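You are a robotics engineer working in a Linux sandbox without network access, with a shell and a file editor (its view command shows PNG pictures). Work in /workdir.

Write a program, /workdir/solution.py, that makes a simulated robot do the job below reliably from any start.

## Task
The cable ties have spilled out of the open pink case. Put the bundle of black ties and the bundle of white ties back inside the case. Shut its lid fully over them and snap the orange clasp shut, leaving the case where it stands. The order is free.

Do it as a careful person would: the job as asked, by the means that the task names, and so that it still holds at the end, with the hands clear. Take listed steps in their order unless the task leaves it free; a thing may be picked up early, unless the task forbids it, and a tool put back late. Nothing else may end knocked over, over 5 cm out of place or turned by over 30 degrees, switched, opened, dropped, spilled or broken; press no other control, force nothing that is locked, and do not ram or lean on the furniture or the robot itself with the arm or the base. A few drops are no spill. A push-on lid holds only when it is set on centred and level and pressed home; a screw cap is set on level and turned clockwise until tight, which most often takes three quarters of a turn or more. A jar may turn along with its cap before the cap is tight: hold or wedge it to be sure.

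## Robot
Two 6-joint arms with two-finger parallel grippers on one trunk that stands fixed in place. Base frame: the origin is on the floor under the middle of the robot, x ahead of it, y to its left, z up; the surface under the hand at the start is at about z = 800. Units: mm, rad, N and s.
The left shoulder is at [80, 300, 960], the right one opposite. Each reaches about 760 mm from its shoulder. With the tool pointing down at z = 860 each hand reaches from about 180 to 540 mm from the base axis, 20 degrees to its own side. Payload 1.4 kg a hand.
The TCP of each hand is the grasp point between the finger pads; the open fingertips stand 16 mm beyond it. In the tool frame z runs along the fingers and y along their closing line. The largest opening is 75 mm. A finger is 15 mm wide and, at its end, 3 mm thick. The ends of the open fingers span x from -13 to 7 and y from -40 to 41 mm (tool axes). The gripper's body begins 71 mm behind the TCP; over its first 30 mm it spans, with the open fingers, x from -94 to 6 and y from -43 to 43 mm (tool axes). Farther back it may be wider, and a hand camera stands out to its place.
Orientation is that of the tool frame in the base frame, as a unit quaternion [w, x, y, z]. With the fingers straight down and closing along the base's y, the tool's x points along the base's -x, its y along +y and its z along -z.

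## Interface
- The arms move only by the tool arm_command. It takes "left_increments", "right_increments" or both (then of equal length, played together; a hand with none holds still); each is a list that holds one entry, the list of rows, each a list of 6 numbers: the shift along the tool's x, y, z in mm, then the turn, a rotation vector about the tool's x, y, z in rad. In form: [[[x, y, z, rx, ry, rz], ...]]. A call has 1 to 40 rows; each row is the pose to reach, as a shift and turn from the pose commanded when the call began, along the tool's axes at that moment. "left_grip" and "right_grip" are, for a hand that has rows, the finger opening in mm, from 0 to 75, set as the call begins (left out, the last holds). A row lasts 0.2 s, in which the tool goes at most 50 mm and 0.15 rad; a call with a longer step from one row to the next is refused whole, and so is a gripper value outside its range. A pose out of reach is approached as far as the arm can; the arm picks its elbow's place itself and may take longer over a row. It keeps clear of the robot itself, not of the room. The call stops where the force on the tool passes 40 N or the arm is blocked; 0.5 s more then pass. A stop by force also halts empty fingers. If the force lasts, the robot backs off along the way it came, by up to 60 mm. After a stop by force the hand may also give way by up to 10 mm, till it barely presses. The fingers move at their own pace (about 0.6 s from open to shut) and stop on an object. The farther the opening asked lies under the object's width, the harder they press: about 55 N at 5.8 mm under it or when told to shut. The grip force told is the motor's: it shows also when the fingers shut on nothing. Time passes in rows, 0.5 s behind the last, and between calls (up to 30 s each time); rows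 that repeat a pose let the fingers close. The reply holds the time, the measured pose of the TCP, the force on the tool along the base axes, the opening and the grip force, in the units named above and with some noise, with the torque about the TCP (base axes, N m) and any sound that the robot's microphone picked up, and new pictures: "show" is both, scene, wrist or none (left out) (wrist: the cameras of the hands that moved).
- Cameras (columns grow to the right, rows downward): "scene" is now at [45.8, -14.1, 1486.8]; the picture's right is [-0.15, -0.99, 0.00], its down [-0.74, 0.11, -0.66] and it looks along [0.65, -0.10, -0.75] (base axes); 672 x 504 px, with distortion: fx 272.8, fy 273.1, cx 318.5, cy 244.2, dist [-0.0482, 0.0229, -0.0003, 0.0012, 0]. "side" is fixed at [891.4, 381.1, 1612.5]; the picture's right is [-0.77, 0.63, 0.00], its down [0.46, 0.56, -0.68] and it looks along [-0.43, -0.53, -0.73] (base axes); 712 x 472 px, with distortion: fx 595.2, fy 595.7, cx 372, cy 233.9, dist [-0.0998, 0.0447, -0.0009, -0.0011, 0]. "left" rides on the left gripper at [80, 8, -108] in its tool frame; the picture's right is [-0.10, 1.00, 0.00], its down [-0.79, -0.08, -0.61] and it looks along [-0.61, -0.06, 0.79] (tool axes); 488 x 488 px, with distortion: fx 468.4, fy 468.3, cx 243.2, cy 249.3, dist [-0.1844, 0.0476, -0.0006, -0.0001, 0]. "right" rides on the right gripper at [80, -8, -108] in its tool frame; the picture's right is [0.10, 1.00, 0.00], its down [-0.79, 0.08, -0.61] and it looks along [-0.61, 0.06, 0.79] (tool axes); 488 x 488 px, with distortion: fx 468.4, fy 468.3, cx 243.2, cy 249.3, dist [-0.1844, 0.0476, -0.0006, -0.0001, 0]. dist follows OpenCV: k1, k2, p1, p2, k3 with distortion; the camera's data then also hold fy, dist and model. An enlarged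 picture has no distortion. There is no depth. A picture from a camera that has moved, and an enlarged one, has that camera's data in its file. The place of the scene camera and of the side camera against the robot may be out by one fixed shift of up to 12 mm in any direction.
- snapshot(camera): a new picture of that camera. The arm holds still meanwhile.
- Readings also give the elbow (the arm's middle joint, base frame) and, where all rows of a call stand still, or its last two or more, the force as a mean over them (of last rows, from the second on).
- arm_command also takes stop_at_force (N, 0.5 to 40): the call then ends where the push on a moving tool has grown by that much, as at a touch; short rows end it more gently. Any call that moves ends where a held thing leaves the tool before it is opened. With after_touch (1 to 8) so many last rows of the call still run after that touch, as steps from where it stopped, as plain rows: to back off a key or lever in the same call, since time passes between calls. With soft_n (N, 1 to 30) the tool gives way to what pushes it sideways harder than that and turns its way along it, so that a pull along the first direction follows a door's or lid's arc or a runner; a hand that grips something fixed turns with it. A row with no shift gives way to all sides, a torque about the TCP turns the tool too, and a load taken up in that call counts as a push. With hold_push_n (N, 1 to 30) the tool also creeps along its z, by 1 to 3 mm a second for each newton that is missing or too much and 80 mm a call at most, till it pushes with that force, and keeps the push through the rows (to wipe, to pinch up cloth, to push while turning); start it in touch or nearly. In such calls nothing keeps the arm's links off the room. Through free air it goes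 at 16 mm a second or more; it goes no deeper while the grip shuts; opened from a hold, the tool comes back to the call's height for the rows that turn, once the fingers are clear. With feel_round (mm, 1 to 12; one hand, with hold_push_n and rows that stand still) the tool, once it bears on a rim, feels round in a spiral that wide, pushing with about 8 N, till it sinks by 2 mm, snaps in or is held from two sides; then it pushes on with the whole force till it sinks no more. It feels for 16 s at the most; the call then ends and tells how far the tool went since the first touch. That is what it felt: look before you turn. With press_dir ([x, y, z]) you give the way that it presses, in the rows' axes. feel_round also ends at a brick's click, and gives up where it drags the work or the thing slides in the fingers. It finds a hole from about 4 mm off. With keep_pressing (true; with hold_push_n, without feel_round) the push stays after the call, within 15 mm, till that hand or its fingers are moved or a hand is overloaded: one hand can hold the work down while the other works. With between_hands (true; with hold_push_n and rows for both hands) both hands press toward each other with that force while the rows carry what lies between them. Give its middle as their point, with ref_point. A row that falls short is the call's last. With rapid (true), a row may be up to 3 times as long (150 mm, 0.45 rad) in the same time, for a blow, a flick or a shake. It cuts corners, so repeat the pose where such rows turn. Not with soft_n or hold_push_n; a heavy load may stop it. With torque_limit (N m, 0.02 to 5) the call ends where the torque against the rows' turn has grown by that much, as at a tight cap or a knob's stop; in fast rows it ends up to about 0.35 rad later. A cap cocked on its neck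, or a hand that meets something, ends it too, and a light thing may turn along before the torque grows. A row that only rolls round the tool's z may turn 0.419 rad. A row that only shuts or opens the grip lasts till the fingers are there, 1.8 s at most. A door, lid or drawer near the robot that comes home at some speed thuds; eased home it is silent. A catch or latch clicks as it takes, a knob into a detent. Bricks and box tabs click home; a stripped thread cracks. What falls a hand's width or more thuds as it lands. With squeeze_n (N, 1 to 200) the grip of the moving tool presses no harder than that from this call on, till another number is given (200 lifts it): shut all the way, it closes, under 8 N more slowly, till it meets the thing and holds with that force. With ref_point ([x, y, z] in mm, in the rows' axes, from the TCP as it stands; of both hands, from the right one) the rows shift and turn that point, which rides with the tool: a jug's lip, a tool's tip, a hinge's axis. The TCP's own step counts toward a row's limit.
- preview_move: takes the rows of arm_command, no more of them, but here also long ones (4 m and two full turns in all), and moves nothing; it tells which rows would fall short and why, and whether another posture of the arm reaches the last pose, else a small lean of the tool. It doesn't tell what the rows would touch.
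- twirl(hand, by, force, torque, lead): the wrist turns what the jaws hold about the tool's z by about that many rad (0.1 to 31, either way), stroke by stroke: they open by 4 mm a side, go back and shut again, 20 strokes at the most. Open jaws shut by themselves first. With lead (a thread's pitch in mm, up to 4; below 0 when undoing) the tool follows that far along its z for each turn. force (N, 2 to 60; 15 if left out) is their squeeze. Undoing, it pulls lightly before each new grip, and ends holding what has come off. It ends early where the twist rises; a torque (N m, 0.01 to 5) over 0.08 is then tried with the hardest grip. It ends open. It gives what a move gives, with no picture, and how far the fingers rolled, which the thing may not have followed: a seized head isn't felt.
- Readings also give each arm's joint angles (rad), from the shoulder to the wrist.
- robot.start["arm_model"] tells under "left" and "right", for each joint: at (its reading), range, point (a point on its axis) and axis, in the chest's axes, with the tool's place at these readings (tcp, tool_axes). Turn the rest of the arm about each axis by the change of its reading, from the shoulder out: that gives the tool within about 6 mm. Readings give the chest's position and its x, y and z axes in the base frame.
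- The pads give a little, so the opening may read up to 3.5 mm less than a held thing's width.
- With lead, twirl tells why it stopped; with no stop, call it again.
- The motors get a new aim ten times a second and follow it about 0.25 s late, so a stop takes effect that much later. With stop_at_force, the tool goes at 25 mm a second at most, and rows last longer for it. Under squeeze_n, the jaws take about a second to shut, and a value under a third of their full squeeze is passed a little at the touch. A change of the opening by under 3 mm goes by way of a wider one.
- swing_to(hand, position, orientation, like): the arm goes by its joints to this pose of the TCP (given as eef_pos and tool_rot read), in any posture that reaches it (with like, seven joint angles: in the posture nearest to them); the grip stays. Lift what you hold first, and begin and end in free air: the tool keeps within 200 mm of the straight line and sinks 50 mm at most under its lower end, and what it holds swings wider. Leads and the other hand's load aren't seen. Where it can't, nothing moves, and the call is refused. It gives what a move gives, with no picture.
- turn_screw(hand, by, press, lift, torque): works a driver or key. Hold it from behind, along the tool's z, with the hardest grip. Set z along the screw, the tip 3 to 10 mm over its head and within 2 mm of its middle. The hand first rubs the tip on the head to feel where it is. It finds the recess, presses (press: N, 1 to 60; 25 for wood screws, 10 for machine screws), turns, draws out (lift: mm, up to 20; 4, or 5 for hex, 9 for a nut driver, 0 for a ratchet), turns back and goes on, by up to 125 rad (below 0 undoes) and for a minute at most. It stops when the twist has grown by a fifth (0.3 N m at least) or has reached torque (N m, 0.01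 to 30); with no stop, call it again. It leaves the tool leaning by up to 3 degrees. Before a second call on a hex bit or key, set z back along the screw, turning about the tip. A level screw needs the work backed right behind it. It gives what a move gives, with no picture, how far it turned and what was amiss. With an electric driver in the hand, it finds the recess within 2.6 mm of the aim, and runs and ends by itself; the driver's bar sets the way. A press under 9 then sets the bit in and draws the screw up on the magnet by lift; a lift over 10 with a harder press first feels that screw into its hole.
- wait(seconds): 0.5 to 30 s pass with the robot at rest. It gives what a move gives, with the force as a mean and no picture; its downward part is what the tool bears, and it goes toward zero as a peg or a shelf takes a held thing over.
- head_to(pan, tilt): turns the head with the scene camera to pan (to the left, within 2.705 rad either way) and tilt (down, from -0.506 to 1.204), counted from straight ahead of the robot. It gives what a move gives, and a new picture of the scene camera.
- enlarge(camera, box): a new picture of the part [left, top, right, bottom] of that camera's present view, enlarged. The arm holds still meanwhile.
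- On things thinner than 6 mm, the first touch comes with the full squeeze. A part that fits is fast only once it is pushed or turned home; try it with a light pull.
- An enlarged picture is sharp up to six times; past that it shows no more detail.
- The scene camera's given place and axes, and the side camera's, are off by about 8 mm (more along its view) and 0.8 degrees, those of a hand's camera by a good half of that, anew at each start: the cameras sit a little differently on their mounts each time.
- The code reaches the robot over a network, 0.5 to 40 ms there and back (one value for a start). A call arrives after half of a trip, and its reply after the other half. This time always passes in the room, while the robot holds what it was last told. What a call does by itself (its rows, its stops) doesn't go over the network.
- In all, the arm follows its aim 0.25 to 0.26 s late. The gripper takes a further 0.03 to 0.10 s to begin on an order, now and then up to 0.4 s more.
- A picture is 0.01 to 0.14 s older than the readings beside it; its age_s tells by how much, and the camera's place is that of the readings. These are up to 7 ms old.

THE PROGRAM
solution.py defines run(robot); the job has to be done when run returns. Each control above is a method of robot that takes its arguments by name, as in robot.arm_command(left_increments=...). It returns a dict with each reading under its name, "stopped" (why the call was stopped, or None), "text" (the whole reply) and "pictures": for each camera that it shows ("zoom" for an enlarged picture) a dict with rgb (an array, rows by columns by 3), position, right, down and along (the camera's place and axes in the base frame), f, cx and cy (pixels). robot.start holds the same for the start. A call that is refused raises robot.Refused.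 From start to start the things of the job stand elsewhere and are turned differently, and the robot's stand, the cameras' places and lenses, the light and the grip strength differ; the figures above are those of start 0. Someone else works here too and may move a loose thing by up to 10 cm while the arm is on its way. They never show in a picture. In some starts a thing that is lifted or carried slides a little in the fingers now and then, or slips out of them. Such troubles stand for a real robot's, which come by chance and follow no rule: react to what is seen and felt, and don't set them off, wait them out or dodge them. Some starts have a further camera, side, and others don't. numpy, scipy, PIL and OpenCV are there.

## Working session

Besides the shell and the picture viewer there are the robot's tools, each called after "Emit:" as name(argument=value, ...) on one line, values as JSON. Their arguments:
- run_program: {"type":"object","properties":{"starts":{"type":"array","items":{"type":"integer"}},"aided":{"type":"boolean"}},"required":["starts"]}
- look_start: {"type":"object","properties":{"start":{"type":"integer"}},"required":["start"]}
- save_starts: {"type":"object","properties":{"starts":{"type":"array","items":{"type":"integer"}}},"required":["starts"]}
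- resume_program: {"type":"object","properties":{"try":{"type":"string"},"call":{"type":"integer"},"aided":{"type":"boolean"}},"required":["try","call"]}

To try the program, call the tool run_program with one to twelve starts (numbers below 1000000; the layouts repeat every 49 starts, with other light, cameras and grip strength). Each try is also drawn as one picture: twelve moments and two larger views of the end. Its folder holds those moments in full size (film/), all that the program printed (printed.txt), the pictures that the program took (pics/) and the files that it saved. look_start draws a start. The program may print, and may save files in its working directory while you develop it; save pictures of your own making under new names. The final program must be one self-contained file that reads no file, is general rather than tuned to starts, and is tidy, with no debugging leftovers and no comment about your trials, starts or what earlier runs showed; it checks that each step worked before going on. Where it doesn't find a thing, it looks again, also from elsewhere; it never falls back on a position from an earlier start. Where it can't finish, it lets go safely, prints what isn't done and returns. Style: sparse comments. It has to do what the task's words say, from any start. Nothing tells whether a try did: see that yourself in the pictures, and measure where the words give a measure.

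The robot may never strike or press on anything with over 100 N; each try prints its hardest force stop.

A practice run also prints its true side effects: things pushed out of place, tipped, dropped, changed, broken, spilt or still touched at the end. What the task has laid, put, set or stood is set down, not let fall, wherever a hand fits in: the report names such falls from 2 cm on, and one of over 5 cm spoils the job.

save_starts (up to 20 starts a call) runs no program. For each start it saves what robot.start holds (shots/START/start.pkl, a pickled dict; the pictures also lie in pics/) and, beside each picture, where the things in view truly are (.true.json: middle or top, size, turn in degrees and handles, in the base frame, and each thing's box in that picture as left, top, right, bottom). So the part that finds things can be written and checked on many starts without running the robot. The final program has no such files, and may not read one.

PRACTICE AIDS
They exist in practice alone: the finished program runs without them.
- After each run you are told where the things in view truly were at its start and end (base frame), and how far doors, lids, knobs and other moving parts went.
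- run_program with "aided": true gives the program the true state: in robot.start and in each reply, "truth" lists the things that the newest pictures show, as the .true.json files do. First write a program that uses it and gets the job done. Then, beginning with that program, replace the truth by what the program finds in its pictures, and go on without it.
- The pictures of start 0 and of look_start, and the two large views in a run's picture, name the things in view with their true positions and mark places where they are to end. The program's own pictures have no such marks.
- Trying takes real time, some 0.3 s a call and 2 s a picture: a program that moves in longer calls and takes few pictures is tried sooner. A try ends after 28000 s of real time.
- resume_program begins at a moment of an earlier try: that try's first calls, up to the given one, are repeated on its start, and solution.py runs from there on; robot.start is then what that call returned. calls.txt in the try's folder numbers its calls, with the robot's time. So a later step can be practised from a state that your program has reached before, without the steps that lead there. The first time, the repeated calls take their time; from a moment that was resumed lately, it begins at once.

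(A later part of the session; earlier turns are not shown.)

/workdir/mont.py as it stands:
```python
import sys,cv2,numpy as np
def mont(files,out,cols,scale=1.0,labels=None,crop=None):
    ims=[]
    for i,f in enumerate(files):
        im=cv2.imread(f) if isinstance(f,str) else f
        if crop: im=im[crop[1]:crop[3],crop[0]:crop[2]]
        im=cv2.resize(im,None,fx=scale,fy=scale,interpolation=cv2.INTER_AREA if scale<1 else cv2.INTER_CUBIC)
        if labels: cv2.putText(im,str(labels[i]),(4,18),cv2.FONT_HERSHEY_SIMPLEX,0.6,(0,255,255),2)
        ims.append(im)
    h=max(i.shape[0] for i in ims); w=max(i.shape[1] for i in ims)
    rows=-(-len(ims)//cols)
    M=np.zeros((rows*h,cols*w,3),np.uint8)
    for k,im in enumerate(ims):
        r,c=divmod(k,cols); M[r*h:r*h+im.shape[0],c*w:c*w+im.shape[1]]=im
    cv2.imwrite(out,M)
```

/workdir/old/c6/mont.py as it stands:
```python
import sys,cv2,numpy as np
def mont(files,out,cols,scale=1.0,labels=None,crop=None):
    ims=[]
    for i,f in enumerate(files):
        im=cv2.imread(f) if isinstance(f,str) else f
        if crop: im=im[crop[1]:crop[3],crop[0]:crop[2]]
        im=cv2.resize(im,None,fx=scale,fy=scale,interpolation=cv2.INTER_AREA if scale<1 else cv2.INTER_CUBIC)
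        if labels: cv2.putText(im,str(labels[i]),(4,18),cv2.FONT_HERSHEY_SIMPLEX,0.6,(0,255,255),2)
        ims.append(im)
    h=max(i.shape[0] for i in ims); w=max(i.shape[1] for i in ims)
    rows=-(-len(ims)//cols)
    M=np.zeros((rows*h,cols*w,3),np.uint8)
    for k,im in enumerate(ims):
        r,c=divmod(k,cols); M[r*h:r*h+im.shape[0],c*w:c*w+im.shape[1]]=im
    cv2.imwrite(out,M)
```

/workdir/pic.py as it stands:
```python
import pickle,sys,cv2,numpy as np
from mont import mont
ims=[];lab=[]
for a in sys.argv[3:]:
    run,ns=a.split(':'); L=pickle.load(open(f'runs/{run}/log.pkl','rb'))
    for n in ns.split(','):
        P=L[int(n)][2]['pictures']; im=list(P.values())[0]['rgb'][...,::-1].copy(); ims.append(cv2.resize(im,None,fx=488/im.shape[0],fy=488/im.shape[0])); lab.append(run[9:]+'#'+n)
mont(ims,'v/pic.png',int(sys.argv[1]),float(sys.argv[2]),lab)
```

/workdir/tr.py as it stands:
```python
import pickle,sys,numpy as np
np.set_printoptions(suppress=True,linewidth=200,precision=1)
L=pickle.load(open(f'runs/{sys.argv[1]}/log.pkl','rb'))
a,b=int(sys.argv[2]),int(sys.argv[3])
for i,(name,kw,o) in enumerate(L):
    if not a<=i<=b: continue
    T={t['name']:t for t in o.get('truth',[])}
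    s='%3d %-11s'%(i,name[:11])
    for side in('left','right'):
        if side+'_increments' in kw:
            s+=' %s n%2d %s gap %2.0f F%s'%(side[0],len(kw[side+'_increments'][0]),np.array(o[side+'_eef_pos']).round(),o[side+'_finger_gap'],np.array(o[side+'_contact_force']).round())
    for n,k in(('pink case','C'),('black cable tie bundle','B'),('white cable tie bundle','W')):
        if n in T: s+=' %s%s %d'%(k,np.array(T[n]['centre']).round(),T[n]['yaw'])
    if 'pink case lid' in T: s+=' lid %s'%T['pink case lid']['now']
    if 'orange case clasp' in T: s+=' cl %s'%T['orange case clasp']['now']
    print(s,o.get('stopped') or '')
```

View /workdir/runs/038_start36/film.png

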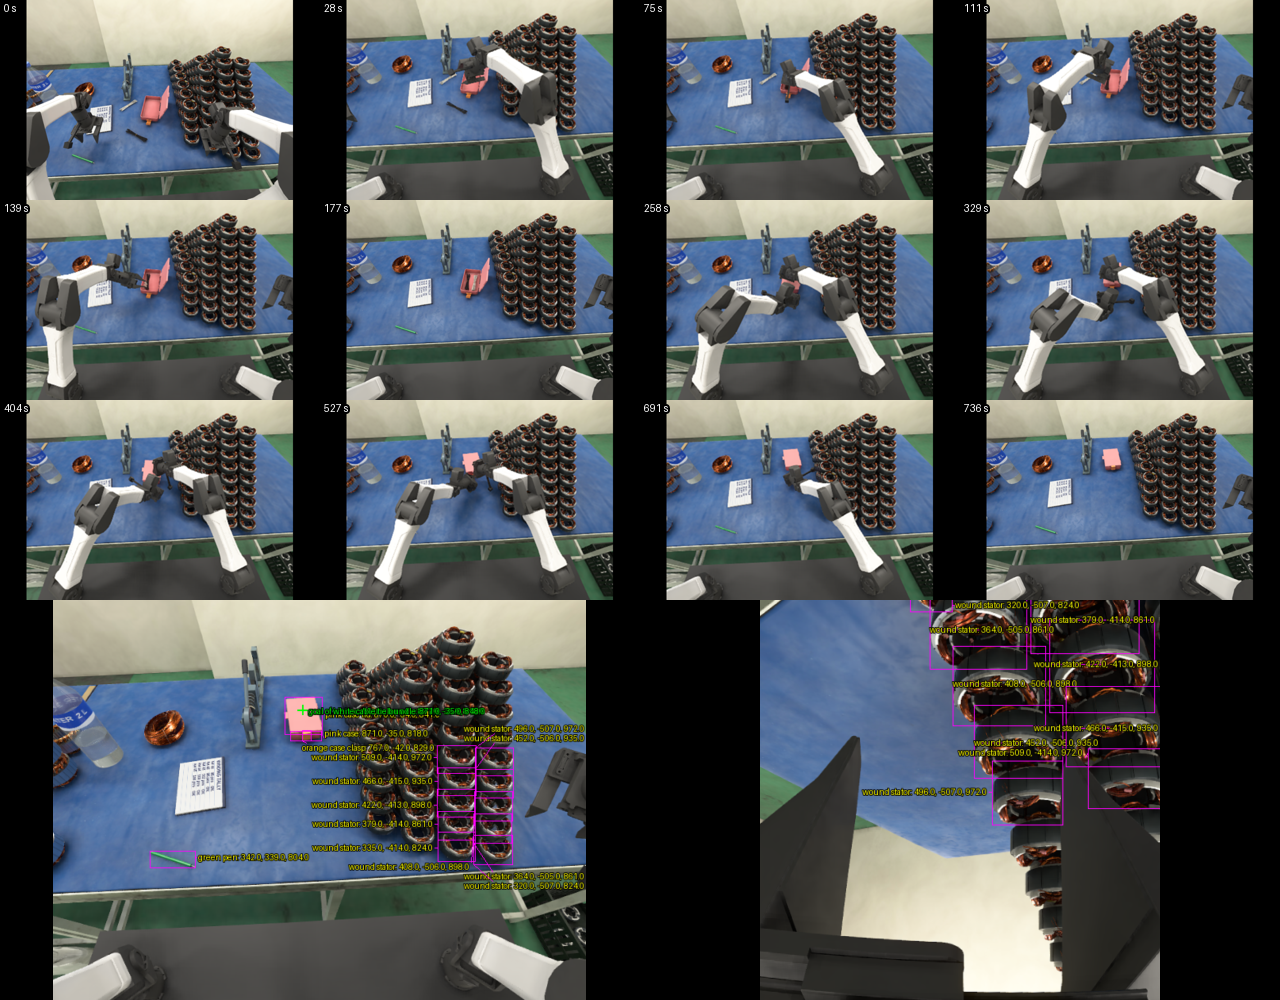

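```bash
cd /workdir; grep -E "look case|gripped|release|inside" runs/038_start36/log.txt | cut -c1-150 | head -24; python3 tr.py 038_start36 82 127 | sed 's/B\[[^W]*W\[[^l]*//' | grep arm_comm; python3 pic.py 4 0.7 038_start36:89,99,108,117
```

```text
#7 look case 504 0.99 [ 0.1 -0.1  0. ] [110.   82.4] gaze -0.77
#10 look case 592 1.0 [-0.  -0.1  0. ] [110.1  69. ] gaze -0.76
#19 gripped 25.0 [0.8 1.5 0.5]
#23 look case 460 1.0 [ 1.6 -2.7  0. ] [110.1  72.3] gaze -0.78
#29 release 25.2 [-1.7  0.4 -3. ] INHAND [10.  3.  1.] yaw 0 tilt 15
#34 look case 648 1.0 [-2.8  2.3  0. ] [110.   70.1] gaze -0.77
#34 inside black [ -3.9 -23.9   9. ] 3 0.73 TRUE [ -2. -23.  10.] yaw 4 tilt 0
#34 inside white [63.7 73.  30.4] -43 0.11 TRUE [ -12. -161.    6.] yaw -38 tilt 0
#38 look case 812 1.0 [ 0. -0.  0.] [110.2  73.4] gaze -0.77
#41 look case 584 1.0 [1.6 1.5 0. ] [110.   73.4] gaze -0.83
#51 gripped 25.3 [-0.3 -1.3 -3.4]
#55 look case 536 1.0 [-3.5 -3.5  0. ] [109.7  71.3] gaze -0.78
#63 release 24.8 [-0.1  0.5 -3. ] INHAND [-8. -0.  4.] yaw 0 tilt 15
#69 look case 620 1.0 [2.  1.4 0. ] [110.   71.4] gaze -0.76
#69 inside black [ -4.5 -23.9   9. ] 3 0.74 TRUE [ -3. -23.  10.] yaw 4 tilt 0
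#69 inside white [-2.4 22.4  9. ] -1 0.79 TRUE [ 2. 23. 10.] yaw 0 tilt 0
#89 look case 612 1.0 [1.3 0.8 0. ] [-0.6 71.5] gaze -0.83
#99 look case 588 0.98 [13.2 -0.1  0. ] [-0.6 25.4] gaze -0.83
#108 look case 564 0.99 [16.9 -6.4  0. ] [-0.1 49.7] gaze -0.79
#117 look case 632 0.99 [21.9 -6.9  0. ] [-0.4 57.2] gaze -0.82
#127 look case 180 0.98 [16.6  4.3  0. ] [ 0.3 55.3] gaze -0.51
#141 look case 688 0.99 [-1.2  1.7  0. ] [-0.9 66.9] gaze -0.83
#153 look case 604 0.98 [16.8 -3.7  0. ] [-0.1 22.9] gaze -0.83
#162 look case 432 0.99 [16.7 -6.2  0. ] [ 1.2 57.4] gaze -0.76
 82 arm_command r n29 [665. -28. 898.] gap  0 F[-12.  -6.  -1.] C[653. -20. 818.] 169 lid -0.0 cl 70.0 
 83 arm_command r n 3 [664. -29. 865.] gap  0 F[-11.  -6.   1.] C[653. -20. 818.] 169 lid -0.0 cl 70.0 
 84 arm_command r n 4 [664. -30. 852.] gap  0 F[-2. -1.  1.] C[653. -20. 818.] 169 lid -0.0 cl 70.0 
 85 arm_command r n 1 [664. -29. 851.] gap  0 F[-7. -4.  1.] C[653. -20. 818.] 169 lid -0.0 cl 70.0 
 86 arm_command r n 7 [666. -28. 849.] gap  0 F[-4. -2.  4.] C[653. -20. 818.] 169 lid -0.0 cl 70.0 
 87 arm_command l n26 [ 511.  119. 1000.] gap 75 F[1. 0. 2.] C[653. -20. 818.] 169 lid -0.0 cl 70.0 
 90 arm_command l n12 [494.  14. 862.] gap  0 F[-5.  4.  2.] C[653. -20. 818.] 169 lid -0.0 cl 70.0 
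 91 arm_command l n 3 [505.   8. 837.] gap  0 F[-4.  3.  2.] C[653. -20. 818.] 169 lid -0.0 cl 70.0 
 92 arm_command l n 1 [505.   7. 834.] gap  0 F[-5.  3.  3.] C[653. -20. 818.] 169 lid -0.0 cl 70.0 
 93 arm_command l n 3 [510.   3. 827.] gap  0 F[-3.  2.  3.] C[658. -22. 818.] 170 lid -0.0 cl 70.0 
 94 arm_command l n 1 [510.   3. 826.] gap  0 F[-4.  4.  2.] C[659. -22. 818.] 170 lid -0.0 cl 70.0 
 95 arm_command l n25 [520.   2. 844.] gap  0 F[ 4. -4. -1.] C[665. -24. 818.] 171 lid -0.0 cl 23.9 
 96 arm_command l n 2 [505.  12. 876.] gap  0 F[ 2. -3. -2.] C[665. -24. 818.] 171 lid -0.0 cl 23.9 
 97 arm_command l n14 [523. 126. 995.] gap 75 F[-8.  4. -3.] C[665. -24. 818.] 171 lid -0.0 cl 23.9 
100 arm_command l n14 [517.   8. 883.] gap  0 F[-5.  4.  2.] C[665. -24. 818.] 171 lid -0.0 cl 24.0 
101 arm_command l n 3 [525.   3. 857.] gap  0 F[-5.  3.  1.] C[665. -24. 818.] 171 lid -0.0 cl 24.0 
102 arm_command l n 3 [530.  -1. 849.] gap  0 F[-5.  3.  2.] C[672. -26. 818.] 171 lid -0.0 cl 34.1 
103 arm_command l n 1 [530.  -1. 845.] gap  0 F[-5.  2.  2.] C[673. -26. 818.] 171 lid -0.0 cl 41.6 
104 arm_command l n16 [534.   1. 843.] gap  0 F[ 5. -2. -2.] C[686. -28. 818.] 171 lid -0.0 cl 49.0 
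105 arm_command l n 2 [519.   9. 875.] gap  0 F[ 3. -3. -3.] C[686. -28. 818.] 171 lid -0.0 cl 49.0 
106 arm_command l n12 [545. 118. 963.] gap 75 F[-2.  3. -3.] C[686. -28. 818.] 171 lid -0.0 cl 49.0 
109 arm_command l n16 [526.  13. 865.] gap  0 F[-2.  2.  3.] C[686. -28. 818.] 171 lid -0.0 cl 49.0 
110 arm_command l n 3 [539.   6. 841.] gap  0 F[-4.  3.  2.] C[686. -28. 818.] 171 lid -0.0 cl 49.0 
111 arm_command l n 3 [542.   3. 828.] gap  0 F[-5.  2.  2.] C[690. -29. 818.] 172 lid -0.0 cl 70.0 
112 arm_command l n 1 [543.   3. 829.] gap  0 F[-4.  3.  1.] C[691. -29. 818.] 172 lid -0.0 cl 69.5 
113 arm_command l n24 [553.  -9. 845.] gap  0 F[ 5. -3. -2.] C[708. -35. 818.] 175 lid -0.0 cl 56.6 
114 arm_command l n 2 [537.  -0. 880.] gap  0 F[ 5. -3. -2.] C[708. -35. 818.] 175 lid -0.0 cl 56.6 
115 arm_command l n16 [ 580.  122. 1003.] gap 74 F[-0.  0.  0.] C[708. -35. 818.] 175 lid -0.0 cl 56.6 
118 arm_command l n39 [545. -30. 866.] gap  0 F[-3.  3.  3.] C[708. -35. 818.] 175 lid -0.0 cl 56.7 
119 arm_command l n 3 [561. -29. 844.] gap  0 F[-3.  1.  5.] C[708. -35. 818.] 175 lid -0.0 cl 56.7 
120 arm_command l n 1 [561. -29. 844.] gap  0 F[-5.  4.  4.] C[708. -35. 818.] 175 lid -0.0 cl 56.7 
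121 arm_command l n 3 [567. -30. 836.] gap  0 F[-5.  3.  3.] C[715. -34. 818.] 176 lid -0.0 cl 70.0 
122 arm_command l n 1 [568. -30. 836.] gap  0 F[-3.  1.  5.] C[716. -34. 818.] 176 lid -0.0 cl 70.0 
123 arm_command l n24 [578. -17. 845.] gap  0 F[ 4. -3. -3.] C[734. -31. 818.] 174 lid -0.0 cl 64.7 
124 arm_command l n 1 [557. -18. 876.] gap  0 F[ 5. -4. -4.] C[734. -31. 818.] 174 lid -0.0 cl 64.7 
125 arm_command l n15 [479.   8. 904.] gap 75 F[-7.  2.  4.] C[734. -31. 818.] 174 lid -0.0 cl 64.7 
```

View /workdir/v/pic.png

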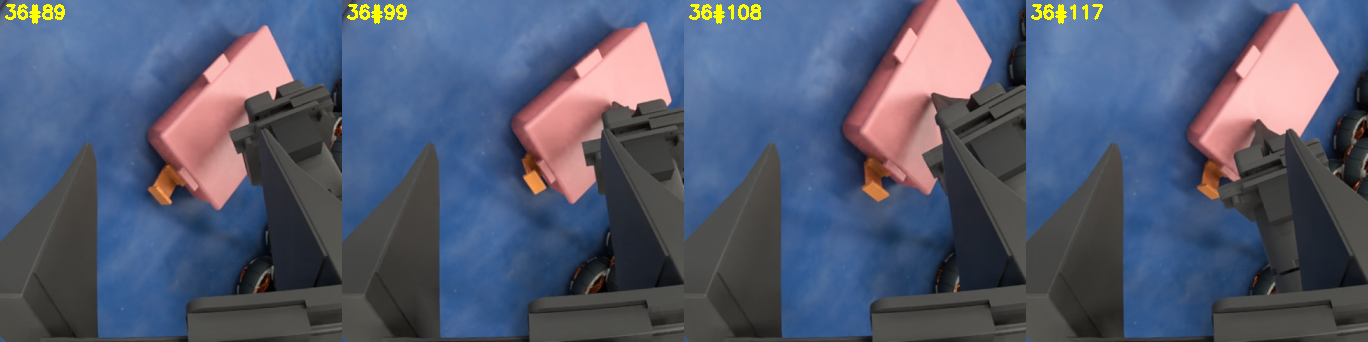

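```bash
cd /workdir && wc -l kin.py vision.py arm.py world.py plan.py task.py && cat task.py
```

```text
  103 kin.py
  351 vision.py
  176 arm.py
  175 world.py
  342 plan.py
  447 task.py
 1594 total
import copy
import numpy as np
from plan import *
from arm import *

COLOURS = ('black', 'white')
PARKED = np.array([-0.6, -0.3, 1.7, 1.3, np.pi / 2, 0])
CUBE = block((-1, 1), (-1, 1), (-1, 1))


class Stuck(Exception):
    pass


def bundle_solid(b):
    return b.p + block((-75, 75), (-16, 16), (-6, 6)) @ b.R.T


class Job:
    def __init__(self, robot):
        self.robot = robot
        self.arms = [Arm(robot, 'right'), Arm(robot, 'left')]
        self.world, self.sight = World(None, None), None
        self.refuted, self.picked = [np.zeros(3)], []

    def travel(self, arm, p, R, grip=None):
        for other in self.arms:
            if other is not arm and self.world.other is None:
                self.park(other)
        q, room = arm.model.inverse(p, R)
        arm.trim = np.zeros(6)
        return room > -0.1 and arm.follow(plan_way(self.world, arm, q, max(arm.gap, grip or 0)), grip=grip)

    def approach(self, arm, above, p, R, grip=None, check=None):
        """Comes to p by way of a pose in free air, and stops once on the way to take out the arm's miss."""
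        if not self.travel(arm, above, R, grip) or check and not check(arm):
            return False
        for spot, pace, tries in ((p + 12 * unit(above - p), 12, 3), (p, 4, 1)):
            if not arm.line(spot, R, pace=pace) or not arm.settle(tries):
                return False
        return True

    def park(self, arm):
        """While the room is not known yet, the hand rises before it swings aside."""
        if np.abs(arm.aim - PARKED).max() > 0.01:
            arm.follow(plan_way(self.world, arm, PARKED, arm.gap) if self.world.room else [np.r_[arm.aim[0], PARKED[1:]], PARKED])

    def cheapest(self, plan, *args):
        """The arm whose plan costs least; one that has not been used yet has to be clearly better."""
        best = None
        for arm in sorted(self.arms, key=lambda a: -a.looks):
            if best is None or best[2] > 9:
                x, cost = plan(self.world, arm, *args)
                if best is None or cost + 4 < best[2]:
                    best = arm, x, cost
        log(plan.__name__, best[0].side, best[1] if plan is not plan_look else '', round(best[2], 1))
        return best

    def choose(self, plan, *args):
        """Like cheapest, but planned with an arm that has been calibrated."""
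        while (best := self.cheapest(plan, *args))[0].looks < 2:
            self.calibrate(best[0])
        return best

    def survey(self):
        """With both arms out of the way, finds the case, the bundles and the obstacles in the head camera."""
        for arm in self.arms:
            self.park(arm)
        for pan in (-0.05, 0.3, -0.4):
            wide = View(self.robot.head_to(pan=pan, tilt=0.95)['pictures']['scene'])
            corners = wide.pixels(block((230, 860), (-340, 330), (TABLE,)) @ turn(2, pan + 0.05).T)
            box = np.r_[np.maximum(corners.min(0), 0), np.minimum(corners.max(0), wide.size - 1)].astype(int)
            raw = View(self.robot.enlarge(camera='scene', box=box.tolist())['pictures']['zoom'])
            known = self.sight is not None and pan == -0.05
            fit = self.find_case(raw.moved(*self.sight) if known else raw, (0, 0) if known else (0.012, 9))
            if fit:
                break
        else:
            raise Stuck('the case was not found')
        sight = fit.view.R @ raw.R.T, fit.view.p - raw.p
        self.sight = self.sight or sight
        world, view, wide = self.world, fit.view, wide.moved(*sight)
        world.case = fit.case

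        def allowed(spots):
            unchecked = np.linalg.norm(spots[..., None, :] - self.refuted, axis=-1).min(-1) > 40
            return (spots[..., 0] > 230) & unchecked & ~fit.case.covers(spots)

        for colour in COLOURS:
            b = find_bundle(view, fit.case, colour, np.array([540.0, 0.0]), 330, allowed)
            log('survey', colour, b.p, round(b.score, 2))
            world.bundles.pop(colour, None)
            if b.score > (0.65 if colour in world.packed else 0.55):
                world.note(colour, b)
        wide.hide(world.case.pink() + world.case.orange() + [bundle_solid(b) for b in world.bundles.values()], 7)
        world.room = Room(wide)

    def find_case(self, view, camera):
        last = self.world.case
        if last:
            fit = Fit(view, last, camera, (20, 0.1, 0.15, 0.3), (15, 5, 1.2))
            if fit.good and fit.share > 0.75:
                return fit
        lids = [Case.LID_OPEN] + ([0.0, 0.9] if last else [])
        fits = [Fit(view, guess, camera, (30, 0.3, 0.2, 0.3), (15, 5, 1.2)) for guess in guess_cases(view, lids)[:3]]
        return max((f for f in fits if f.good), key=lambda f: f.length * f.share, default=None)

    def picture(self, arm):
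        """The hand camera's view as read, and as the arm's model places it with the hand's own parts left out."""
        arm.rest()
        raw = View(self.robot.snapshot(camera=arm.side)['pictures'][arm.side])
        if arm.looks < 2:
            arm.learn_mount(raw)
        view = arm.placed(raw, arm.errors)
        balls, radii = arm_balls(arm, arm.q, arm.gap, arm.held)
        solids = np.split((balls[:FINGERS, None] + CUBE * radii[:FINGERS, None, None] * 0.6).reshape(-1, 3), 2)
        if arm.held is not None:
            solids.append((balls[-len(arm.held):, None] + 8 * CUBE).reshape(-1, 3))
        view.hide(solids, 5)
        raw.hidden = view.hidden
        return raw, view

    def look_at_case(self, arm, points, hint=None, distance=270, slack=8):
        """Finds the case anew with the hand's camera, which also calibrates that arm. Gives the fit, or None."""
        pose, _ = plan_look(self.world, arm, self.world.case.world(points), hint, distance, 0 if arm.looks else 25)
        if not self.travel(arm, *pose, grip=OPEN if arm.held is None else None):
            return None
        raw, view = self.picture(arm)
        fit = Fit(view, self.world.case, (0.06, 15), (0, 0, 0.1, 0.3))
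        case = arm.learn_case(raw, fit, slack) if fit.good else None
        log('look case', fit.length, round(fit.share, 2), case and (case.p - self.world.case.p).round(1), np.degrees([fit.case.lid, fit.case.clasp]).round(1), 'gaze', view.R[2, 2].round(2))
        if case is None:
            return None
        self.world.case, fit.view = case, arm.placed(raw, arm.errors)
        return fit

    def case_in_place(self, arm):
        view = self.picture(arm)[1]
        inside = view.covered(self.world.case.pink())
        wrong = (view.blue & inside | view.pink & ~inside)[~view.hidden].sum()
        log('in place', (wrong / (view.blue | view.pink)[~view.hidden].sum()).round(3))
        return wrong < 0.15 * (view.blue | view.pink)[~view.hidden].sum()

    def calibrate(self, arm):
        for roll in (0, 0.9, -0.9, 0.4):
            if arm.looks < 2:
                hint = aimed(arm, self.world.case.p, 0.4, 0, roll)
                if not self.look_at_case(arm, block((-70, 70), (-30, 30), (45,)), hint, 310, 1.5):
                    self.survey()
        if arm.looks < 2:
            raise Stuck('the hand camera does not find the case')

    def look_for(self, arm, colour, points, hint=None, distance=250):
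        """A weak match may be partly hidden, and gets a second look aimed right at it."""
        for _ in range(2):
            pose, _ = plan_look(self.world, arm, points, hint, distance)
            if not self.travel(arm, *pose, grip=OPEN):
                break
            b = find_bundle(self.picture(arm)[1], self.world.case, colour, points.mean(0), 120)
            log('look for', colour, (b.p - points.mean(0)).round(1), round(b.score, 2))
            if b.score > 0.55:
                return b
            if b.score < 0.3:
                break
            points, hint, distance = b.points(), None, 250
        return None

    def confirm(self, arm, colour, hint):
        """Looks at the bundle from near by; True if it lies about where it was thought to."""
        old = self.world.bundles[colour]
        new = self.look_for(arm, colour, old.points(), hint)
        if new is None:
            self.refuted.append(self.world.bundles.pop(colour).p)
            return False
        if new.R[:, 0] @ old.R[:, 0] < 0:
            new = Bundle(new.p, new.yaw + np.pi, -new.pitch)
        self.world.note(colour, new)
        return colour in self.world.bundles and np.linalg.norm(new.p - old.p) < 25 and apart(new.R, old.R) < 0.2

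    def look_inside(self):
        """Notes which bundles lie in the case, or partly in it."""
        world, points, seen = self.world, block((-65, 0, 65), (-35, 35), (12,)), []
        for _ in range(2):
            arm = self.choose(plan_look, world.case.world(points), None, 290)[0]
            fit = self.look_at_case(arm, points, None, 290)
            if fit:
                for colour in COLOURS:
                    b = find_bundle(fit.view, world.case, colour, world.case.p, 100, world.case.covers)
                    log('inside', colour, world.case.local(b.p).round(1), round(np.degrees(wrap(2 * (b.yaw - world.case.yaw))) / 2), round(b.score, 2), SPY[0].bundle(colour))
                    if b.score > 0.3:
                        world.note(colour, b)
                        seen.append(world.case.local(b.p))
                # One bundle may hide the other.
                world.packed = {c: b for c, b in world.packed.items() if any(np.linalg.norm(b.p - p) < 35 for p in seen)}
                return
            self.survey()

    def seek(self, colour):
        world = self.world
        self.survey()
        if not world.knows(colour):
            self.look_inside()
        around = world.case.world([(0, 150, 6), (0, -130, 6), (190, 0, 6), (-170, 0, 6)])
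        for spot in [*self.picked[-1:], *around, *self.refuted[1:], *block((620, 400), (0, 200, -150), (TABLE + 6,))]:
            if world.knows(colour):
                return
            points = spot + block((-40, 40), (-40, 40), (0,))
            arm, _, cost = self.cheapest(plan_look, points, None, 320)
            if cost < 60:
                self.calibrate(arm)
                found = self.look_for(arm, colour, points, None, 320)
                if found:
                    world.note(colour, found)
        if not world.knows(colour):
            raise Stuck(f'the {colour} bundle was not found')

    def pick(self, arm, colour, x):
        """Grips the bundle and lifts it. Gives its middle and axes in the tool."""
        p, R, middle, axes = grasp(self.world.bundles.pop(colour), x)
        self.picked.append(p + R @ middle)
        above = p + 60 * backward(R)
        if self.approach(arm, above, p, R, PICK_GAP):
            # Leaning fingers rise off the table as they close, so the hand sinks with them.
            arm.line(p - (1.5 + 16 * abs(x[2])) * UP, R, pace=3, grip=DROP_GAP)
            arm.grip(0)
            log('gripped', arm.gap, (arm.pose()[0] - p).round(1))
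            if 7 < arm.gap < 34:
                arm.held, arm.source = middle + BUNDLE_POINTS @ axes.T, (above, p, R)
            else:
                arm.grip(DROP_GAP)
        if not arm.line(above, R, pace=20):
            arm.lift()
        return middle, axes

    def release(self, arm):
        p, R = arm.pose(arm.aim)
        arm.held = None
        arm.grip(max(DROP_GAP, arm.gap + 12))
        arm.follow(arm.model.inverse(np.array([p - 14 * R[:, 2], p - 14 * R[:, 2] + 50 * UP]), R)[0], pace=15)

    def put_back(self, arm):
        if arm.holds():
            self.approach(arm, *arm.source)
            self.release(arm)

    def move(self, arm, colour, x):
        x = plan_move(self.world, arm, colour, x)[0]
        self.pick(arm, colour, x)
        p, R = grasp(moved_to(x), x)[:2]
        arm.source = p + 60 * backward(R), p, R
        self.put_back(arm)

    def draw(self, arm, colour, x):
        p, R = drag(arm, self.world.bundles[colour], plan_drag(self.world, arm, colour, x)[0])[:2]
        if self.travel(arm, p[0], R, grip=0) and arm.line(p[1], R, pace=10):
            arm.settle()
            arm.follow(arm.model.inverse(p[2:], R)[0], pace=8)
        arm.line(arm.pose()[0] + 50 * backward(R))

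    def bring_nearer(self, colour, now):
        """Sets or drags the bundle to a place from which it is clearly easier to carry. False if there is none."""
        arm, x, cost = self.choose(plan_move, colour)
        R, goal, action = grasp(self.world.bundles[colour], x)[1], moved_to(x), self.move
        if cost > 12 and (pull := self.choose(plan_drag, colour))[2] < cost:
            arm, x, cost = pull
            _, R, middles, yaws, _ = drag(arm, self.world.bundles[colour], x)
            goal, action = Bundle(middles[-1], yaws[-1]), self.draw
        after = copy.copy(self.world)
        after.bundles = {**after.bundles, colour: goal}
        later = min(plan_carry(after, a, colour)[1] for a in self.arms)
        log('after', action.__name__, goal.p, later)
        if cost > 60 or later > 0.7 * now - 4:
            return False
        if self.confirm(arm, colour, R):
            action(arm, colour, x)
            self.survey()
        return True

    def carry(self, arm, colour, x):
        world = self.world
        middle, axes = self.pick(arm, colour, x)
        for _ in range(3):
            if arm.holds() and not self.look_at_case(arm, block((-70, 70), (-30, 30), (45,)), lay(world.case, middle, axes, x[6:])[1]):
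                self.survey()
            if arm.holds():
                y, cost = search(LAYS, lambda y: lay_cost(world, arm, colour, middle, axes, y), 600, 10, x[6:])
                log('lay', y, cost, SPY[0].in_hand(arm, colour, middle, axes))
                p, R = lay(world.case, middle, axes, y)
                if cost < 40 and self.approach(arm, p + 55 * UP, p, R, check=self.case_in_place) and arm.holds():
                    log('release', arm.gap, (arm.pose()[0] - p).round(1), SPY[0].in_hand(arm, colour, middle, axes))
                    self.release(arm)
                    return self.look_inside()
                arm.lift()
        self.put_back(arm)

    def stow(self, colour):
        world = self.world
        for _ in range(10):
            if not world.knows(colour):
                self.seek(colour)
            if colour in world.packed:
                return
            arm, x, cost = self.choose(plan_carry, colour)
            if cost > 21 and self.bring_nearer(colour, cost):
                continue
            if cost > 55:
                raise Stuck(f'the {colour} bundle is out of reach')
            if self.confirm(arm, colour, grasp(world.bundles[colour], x)[1]):
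                x, exact = plan_carry(world, arm, colour, x)
                log('exact', x, round(exact, 1))
                if exact < max(cost, 19) + 3:
                    self.carry(arm, colour, x)
        raise Stuck(f'the {colour} bundle is not in the case')

    def stow_all(self):
        for _ in range(3):
            for colour in COLOURS:
                self.stow(colour)
            self.survey()
            if len(self.world.packed) == len(COLOURS):
                return
        raise Stuck('the bundles do not stay in the case')

    def shut_lid(self):
        world = self.world
        for _ in range(4):
            arm, x, _ = self.choose(plan_lid)
            p, R, _ = lid_sweep(arm, world.case, x)
            if self.travel(arm, p[0], R[0], grip=0):
                q = arm.model.inverse(p, R)[0]
                if arm.follow(q[1:2], pace=15) and arm.follow(q[2:-1], pace=7) and arm.follow(q[-1:], pace=3):
                    arm.line(p[-1] - 4 * UP, pace=2)
                    world.case.lid = 0.0
                arm.lift()
            self.survey()
            log('lid', np.degrees(world.case.lid), SPY[0].state())
            if world.case.lid < 0.04:
                return
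        raise Stuck('the lid is not shut')

    def press_on_lid(self, arm, y):
        p, R = hold(arm, self.world.case, y)
        return (self.approach(arm, p[0], p[1] + 3 * UP, R, 0)
                and any(arm.press(depth) and arm.miss()[2] < -13 for depth in (19, 7)))

    def slide(self, goal):
        world = self.world
        for _ in range(3):
            shift = goal - world.case.p
            log('slide', shift.round(1), SPY[0].state())
            if abs(shift @ world.case.R[:, 0]) < 9:
                break
            arm, x, cost = self.choose(plan_shove, shift)
            if cost > 45:
                break
            p, R, gained, _ = shove(arm, world.case, shift, x)
            if self.approach(arm, p[0], p[1], R, 0) and arm.follow(arm.model.inverse(p[2:], R)[0], pace=5):
                world.case = world.case.changed([*gained[:2], 0, 0, 0])
            arm.line(arm.pose()[0] + 40 * backward(R))
            self.survey()

    def clasp_shut(self, arm, hint):
        """Looks at the clasp from near by, and from other sides if it is hidden."""
        case = self.world.case
        points = np.r_[block((50,), (-35, 35), (50,)), block((104,), (-14, 14), (52,)), [case.local(case.on_clasp(CLASP_END))]]
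        for roll, distance in ((0, 220), (0.8, 280), (-0.8, 280)):
            fit = self.look_at_case(arm, points, turn(2, roll) @ hint, distance)
            log('clasp', fit and np.degrees(fit.cov[10, 10] ** 0.5).round(2), np.degrees(self.world.case.clasp), SPY[0].state())
            if fit and fit.cov[10, 10] < 0.1 ** 2:
                return fit.case.clasp < 0.04
        return False

    def work_clasp(self):
        """One hand holds the case down while the other draws the clasp up."""
        world = self.world
        while True:
            cost, worker, holder, y = plan_clasp(world, self.arms)
            log('share', round(cost), worker.side, y)
            new = [arm for arm in (worker, holder) if arm and arm.looks < 2]
            if not new:
                break
            for arm in new:
                self.calibrate(arm)
        R = hook(worker, world.case, plan_hook(world, worker)[0])[1]
        if holder:
            if not self.press_on_lid(holder, y):
                holder.lift()
                return
            world.other = swept(holder, holder.q, 0)
        before, side, slipped = np.inf, 0, []
        for _ in range(7):
            # The last stroke starts from nearly shut, and so presses the clasp home.
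            if self.clasp_shut(worker, R[0]) and before < 0.25:
                break
            if world.case.clasp > before - 0.15:
                slipped.append(side)
            if len(slipped) > 2:
                break
            x, cost = plan_hook(world, worker, slipped)
            before, side = world.case.clasp, x[4]
            p, R, _, over = hook(worker, world.case, x)
            log('hook', x, round(cost), over)
            if self.approach(worker, p[0], p[1], R[0], 0) and worker.follow(worker.model.inverse(p[2:], R)[0], pace=3):
                world.case.clasp = 0.0
            worker.line(worker.pose()[0] + 40 * backward(R[0]))
        self.park(worker)
        world.other = None
        if holder:
            holder.lift()

    def shut_clasp(self):
        """Where no arm reaches round the clasp, the case is drawn nearer for it and put back afterwards."""
        world, moved = self.world, False
        home = world.case.p
        for distances in ((0, 25, 45), (0, 25, 45), (25,), (0,)):
            shift = plan_shift(world, self.arms, distances)
            if shift.any():
                moved = True
                self.slide(world.case.p + shift)
            self.work_clasp()
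            self.survey()
            log('clasp in survey', np.degrees(world.case.clasp), SPY[0].state())
            if world.case.clasp < 0.06:
                break
        if moved:
            self.slide(home)
        if world.case.clasp > 0.06 or world.case.lid > 0.04:
            raise Stuck('the clasp is not shut over the lid')

    def let_go(self):
        for arm in self.arms:
            self.put_back(arm)
            if np.abs(arm.aim - PARKED).max() > 0.01:
                arm.lift()


def main(robot):
    job = Job(robot)
    steps = {'finding the things': job.survey, 'putting the bundles in': job.stow_all,
             'shutting the lid': job.shut_lid, 'shutting the clasp': job.shut_clasp}
    try:
        for name in list(steps):
            steps[name]()
            del steps[name]
    except (Stuck, robot.Refused) as reason:
        print(f'Stopped: {reason}. Not done: {", ".join(steps)}.')
        job.let_go()
```

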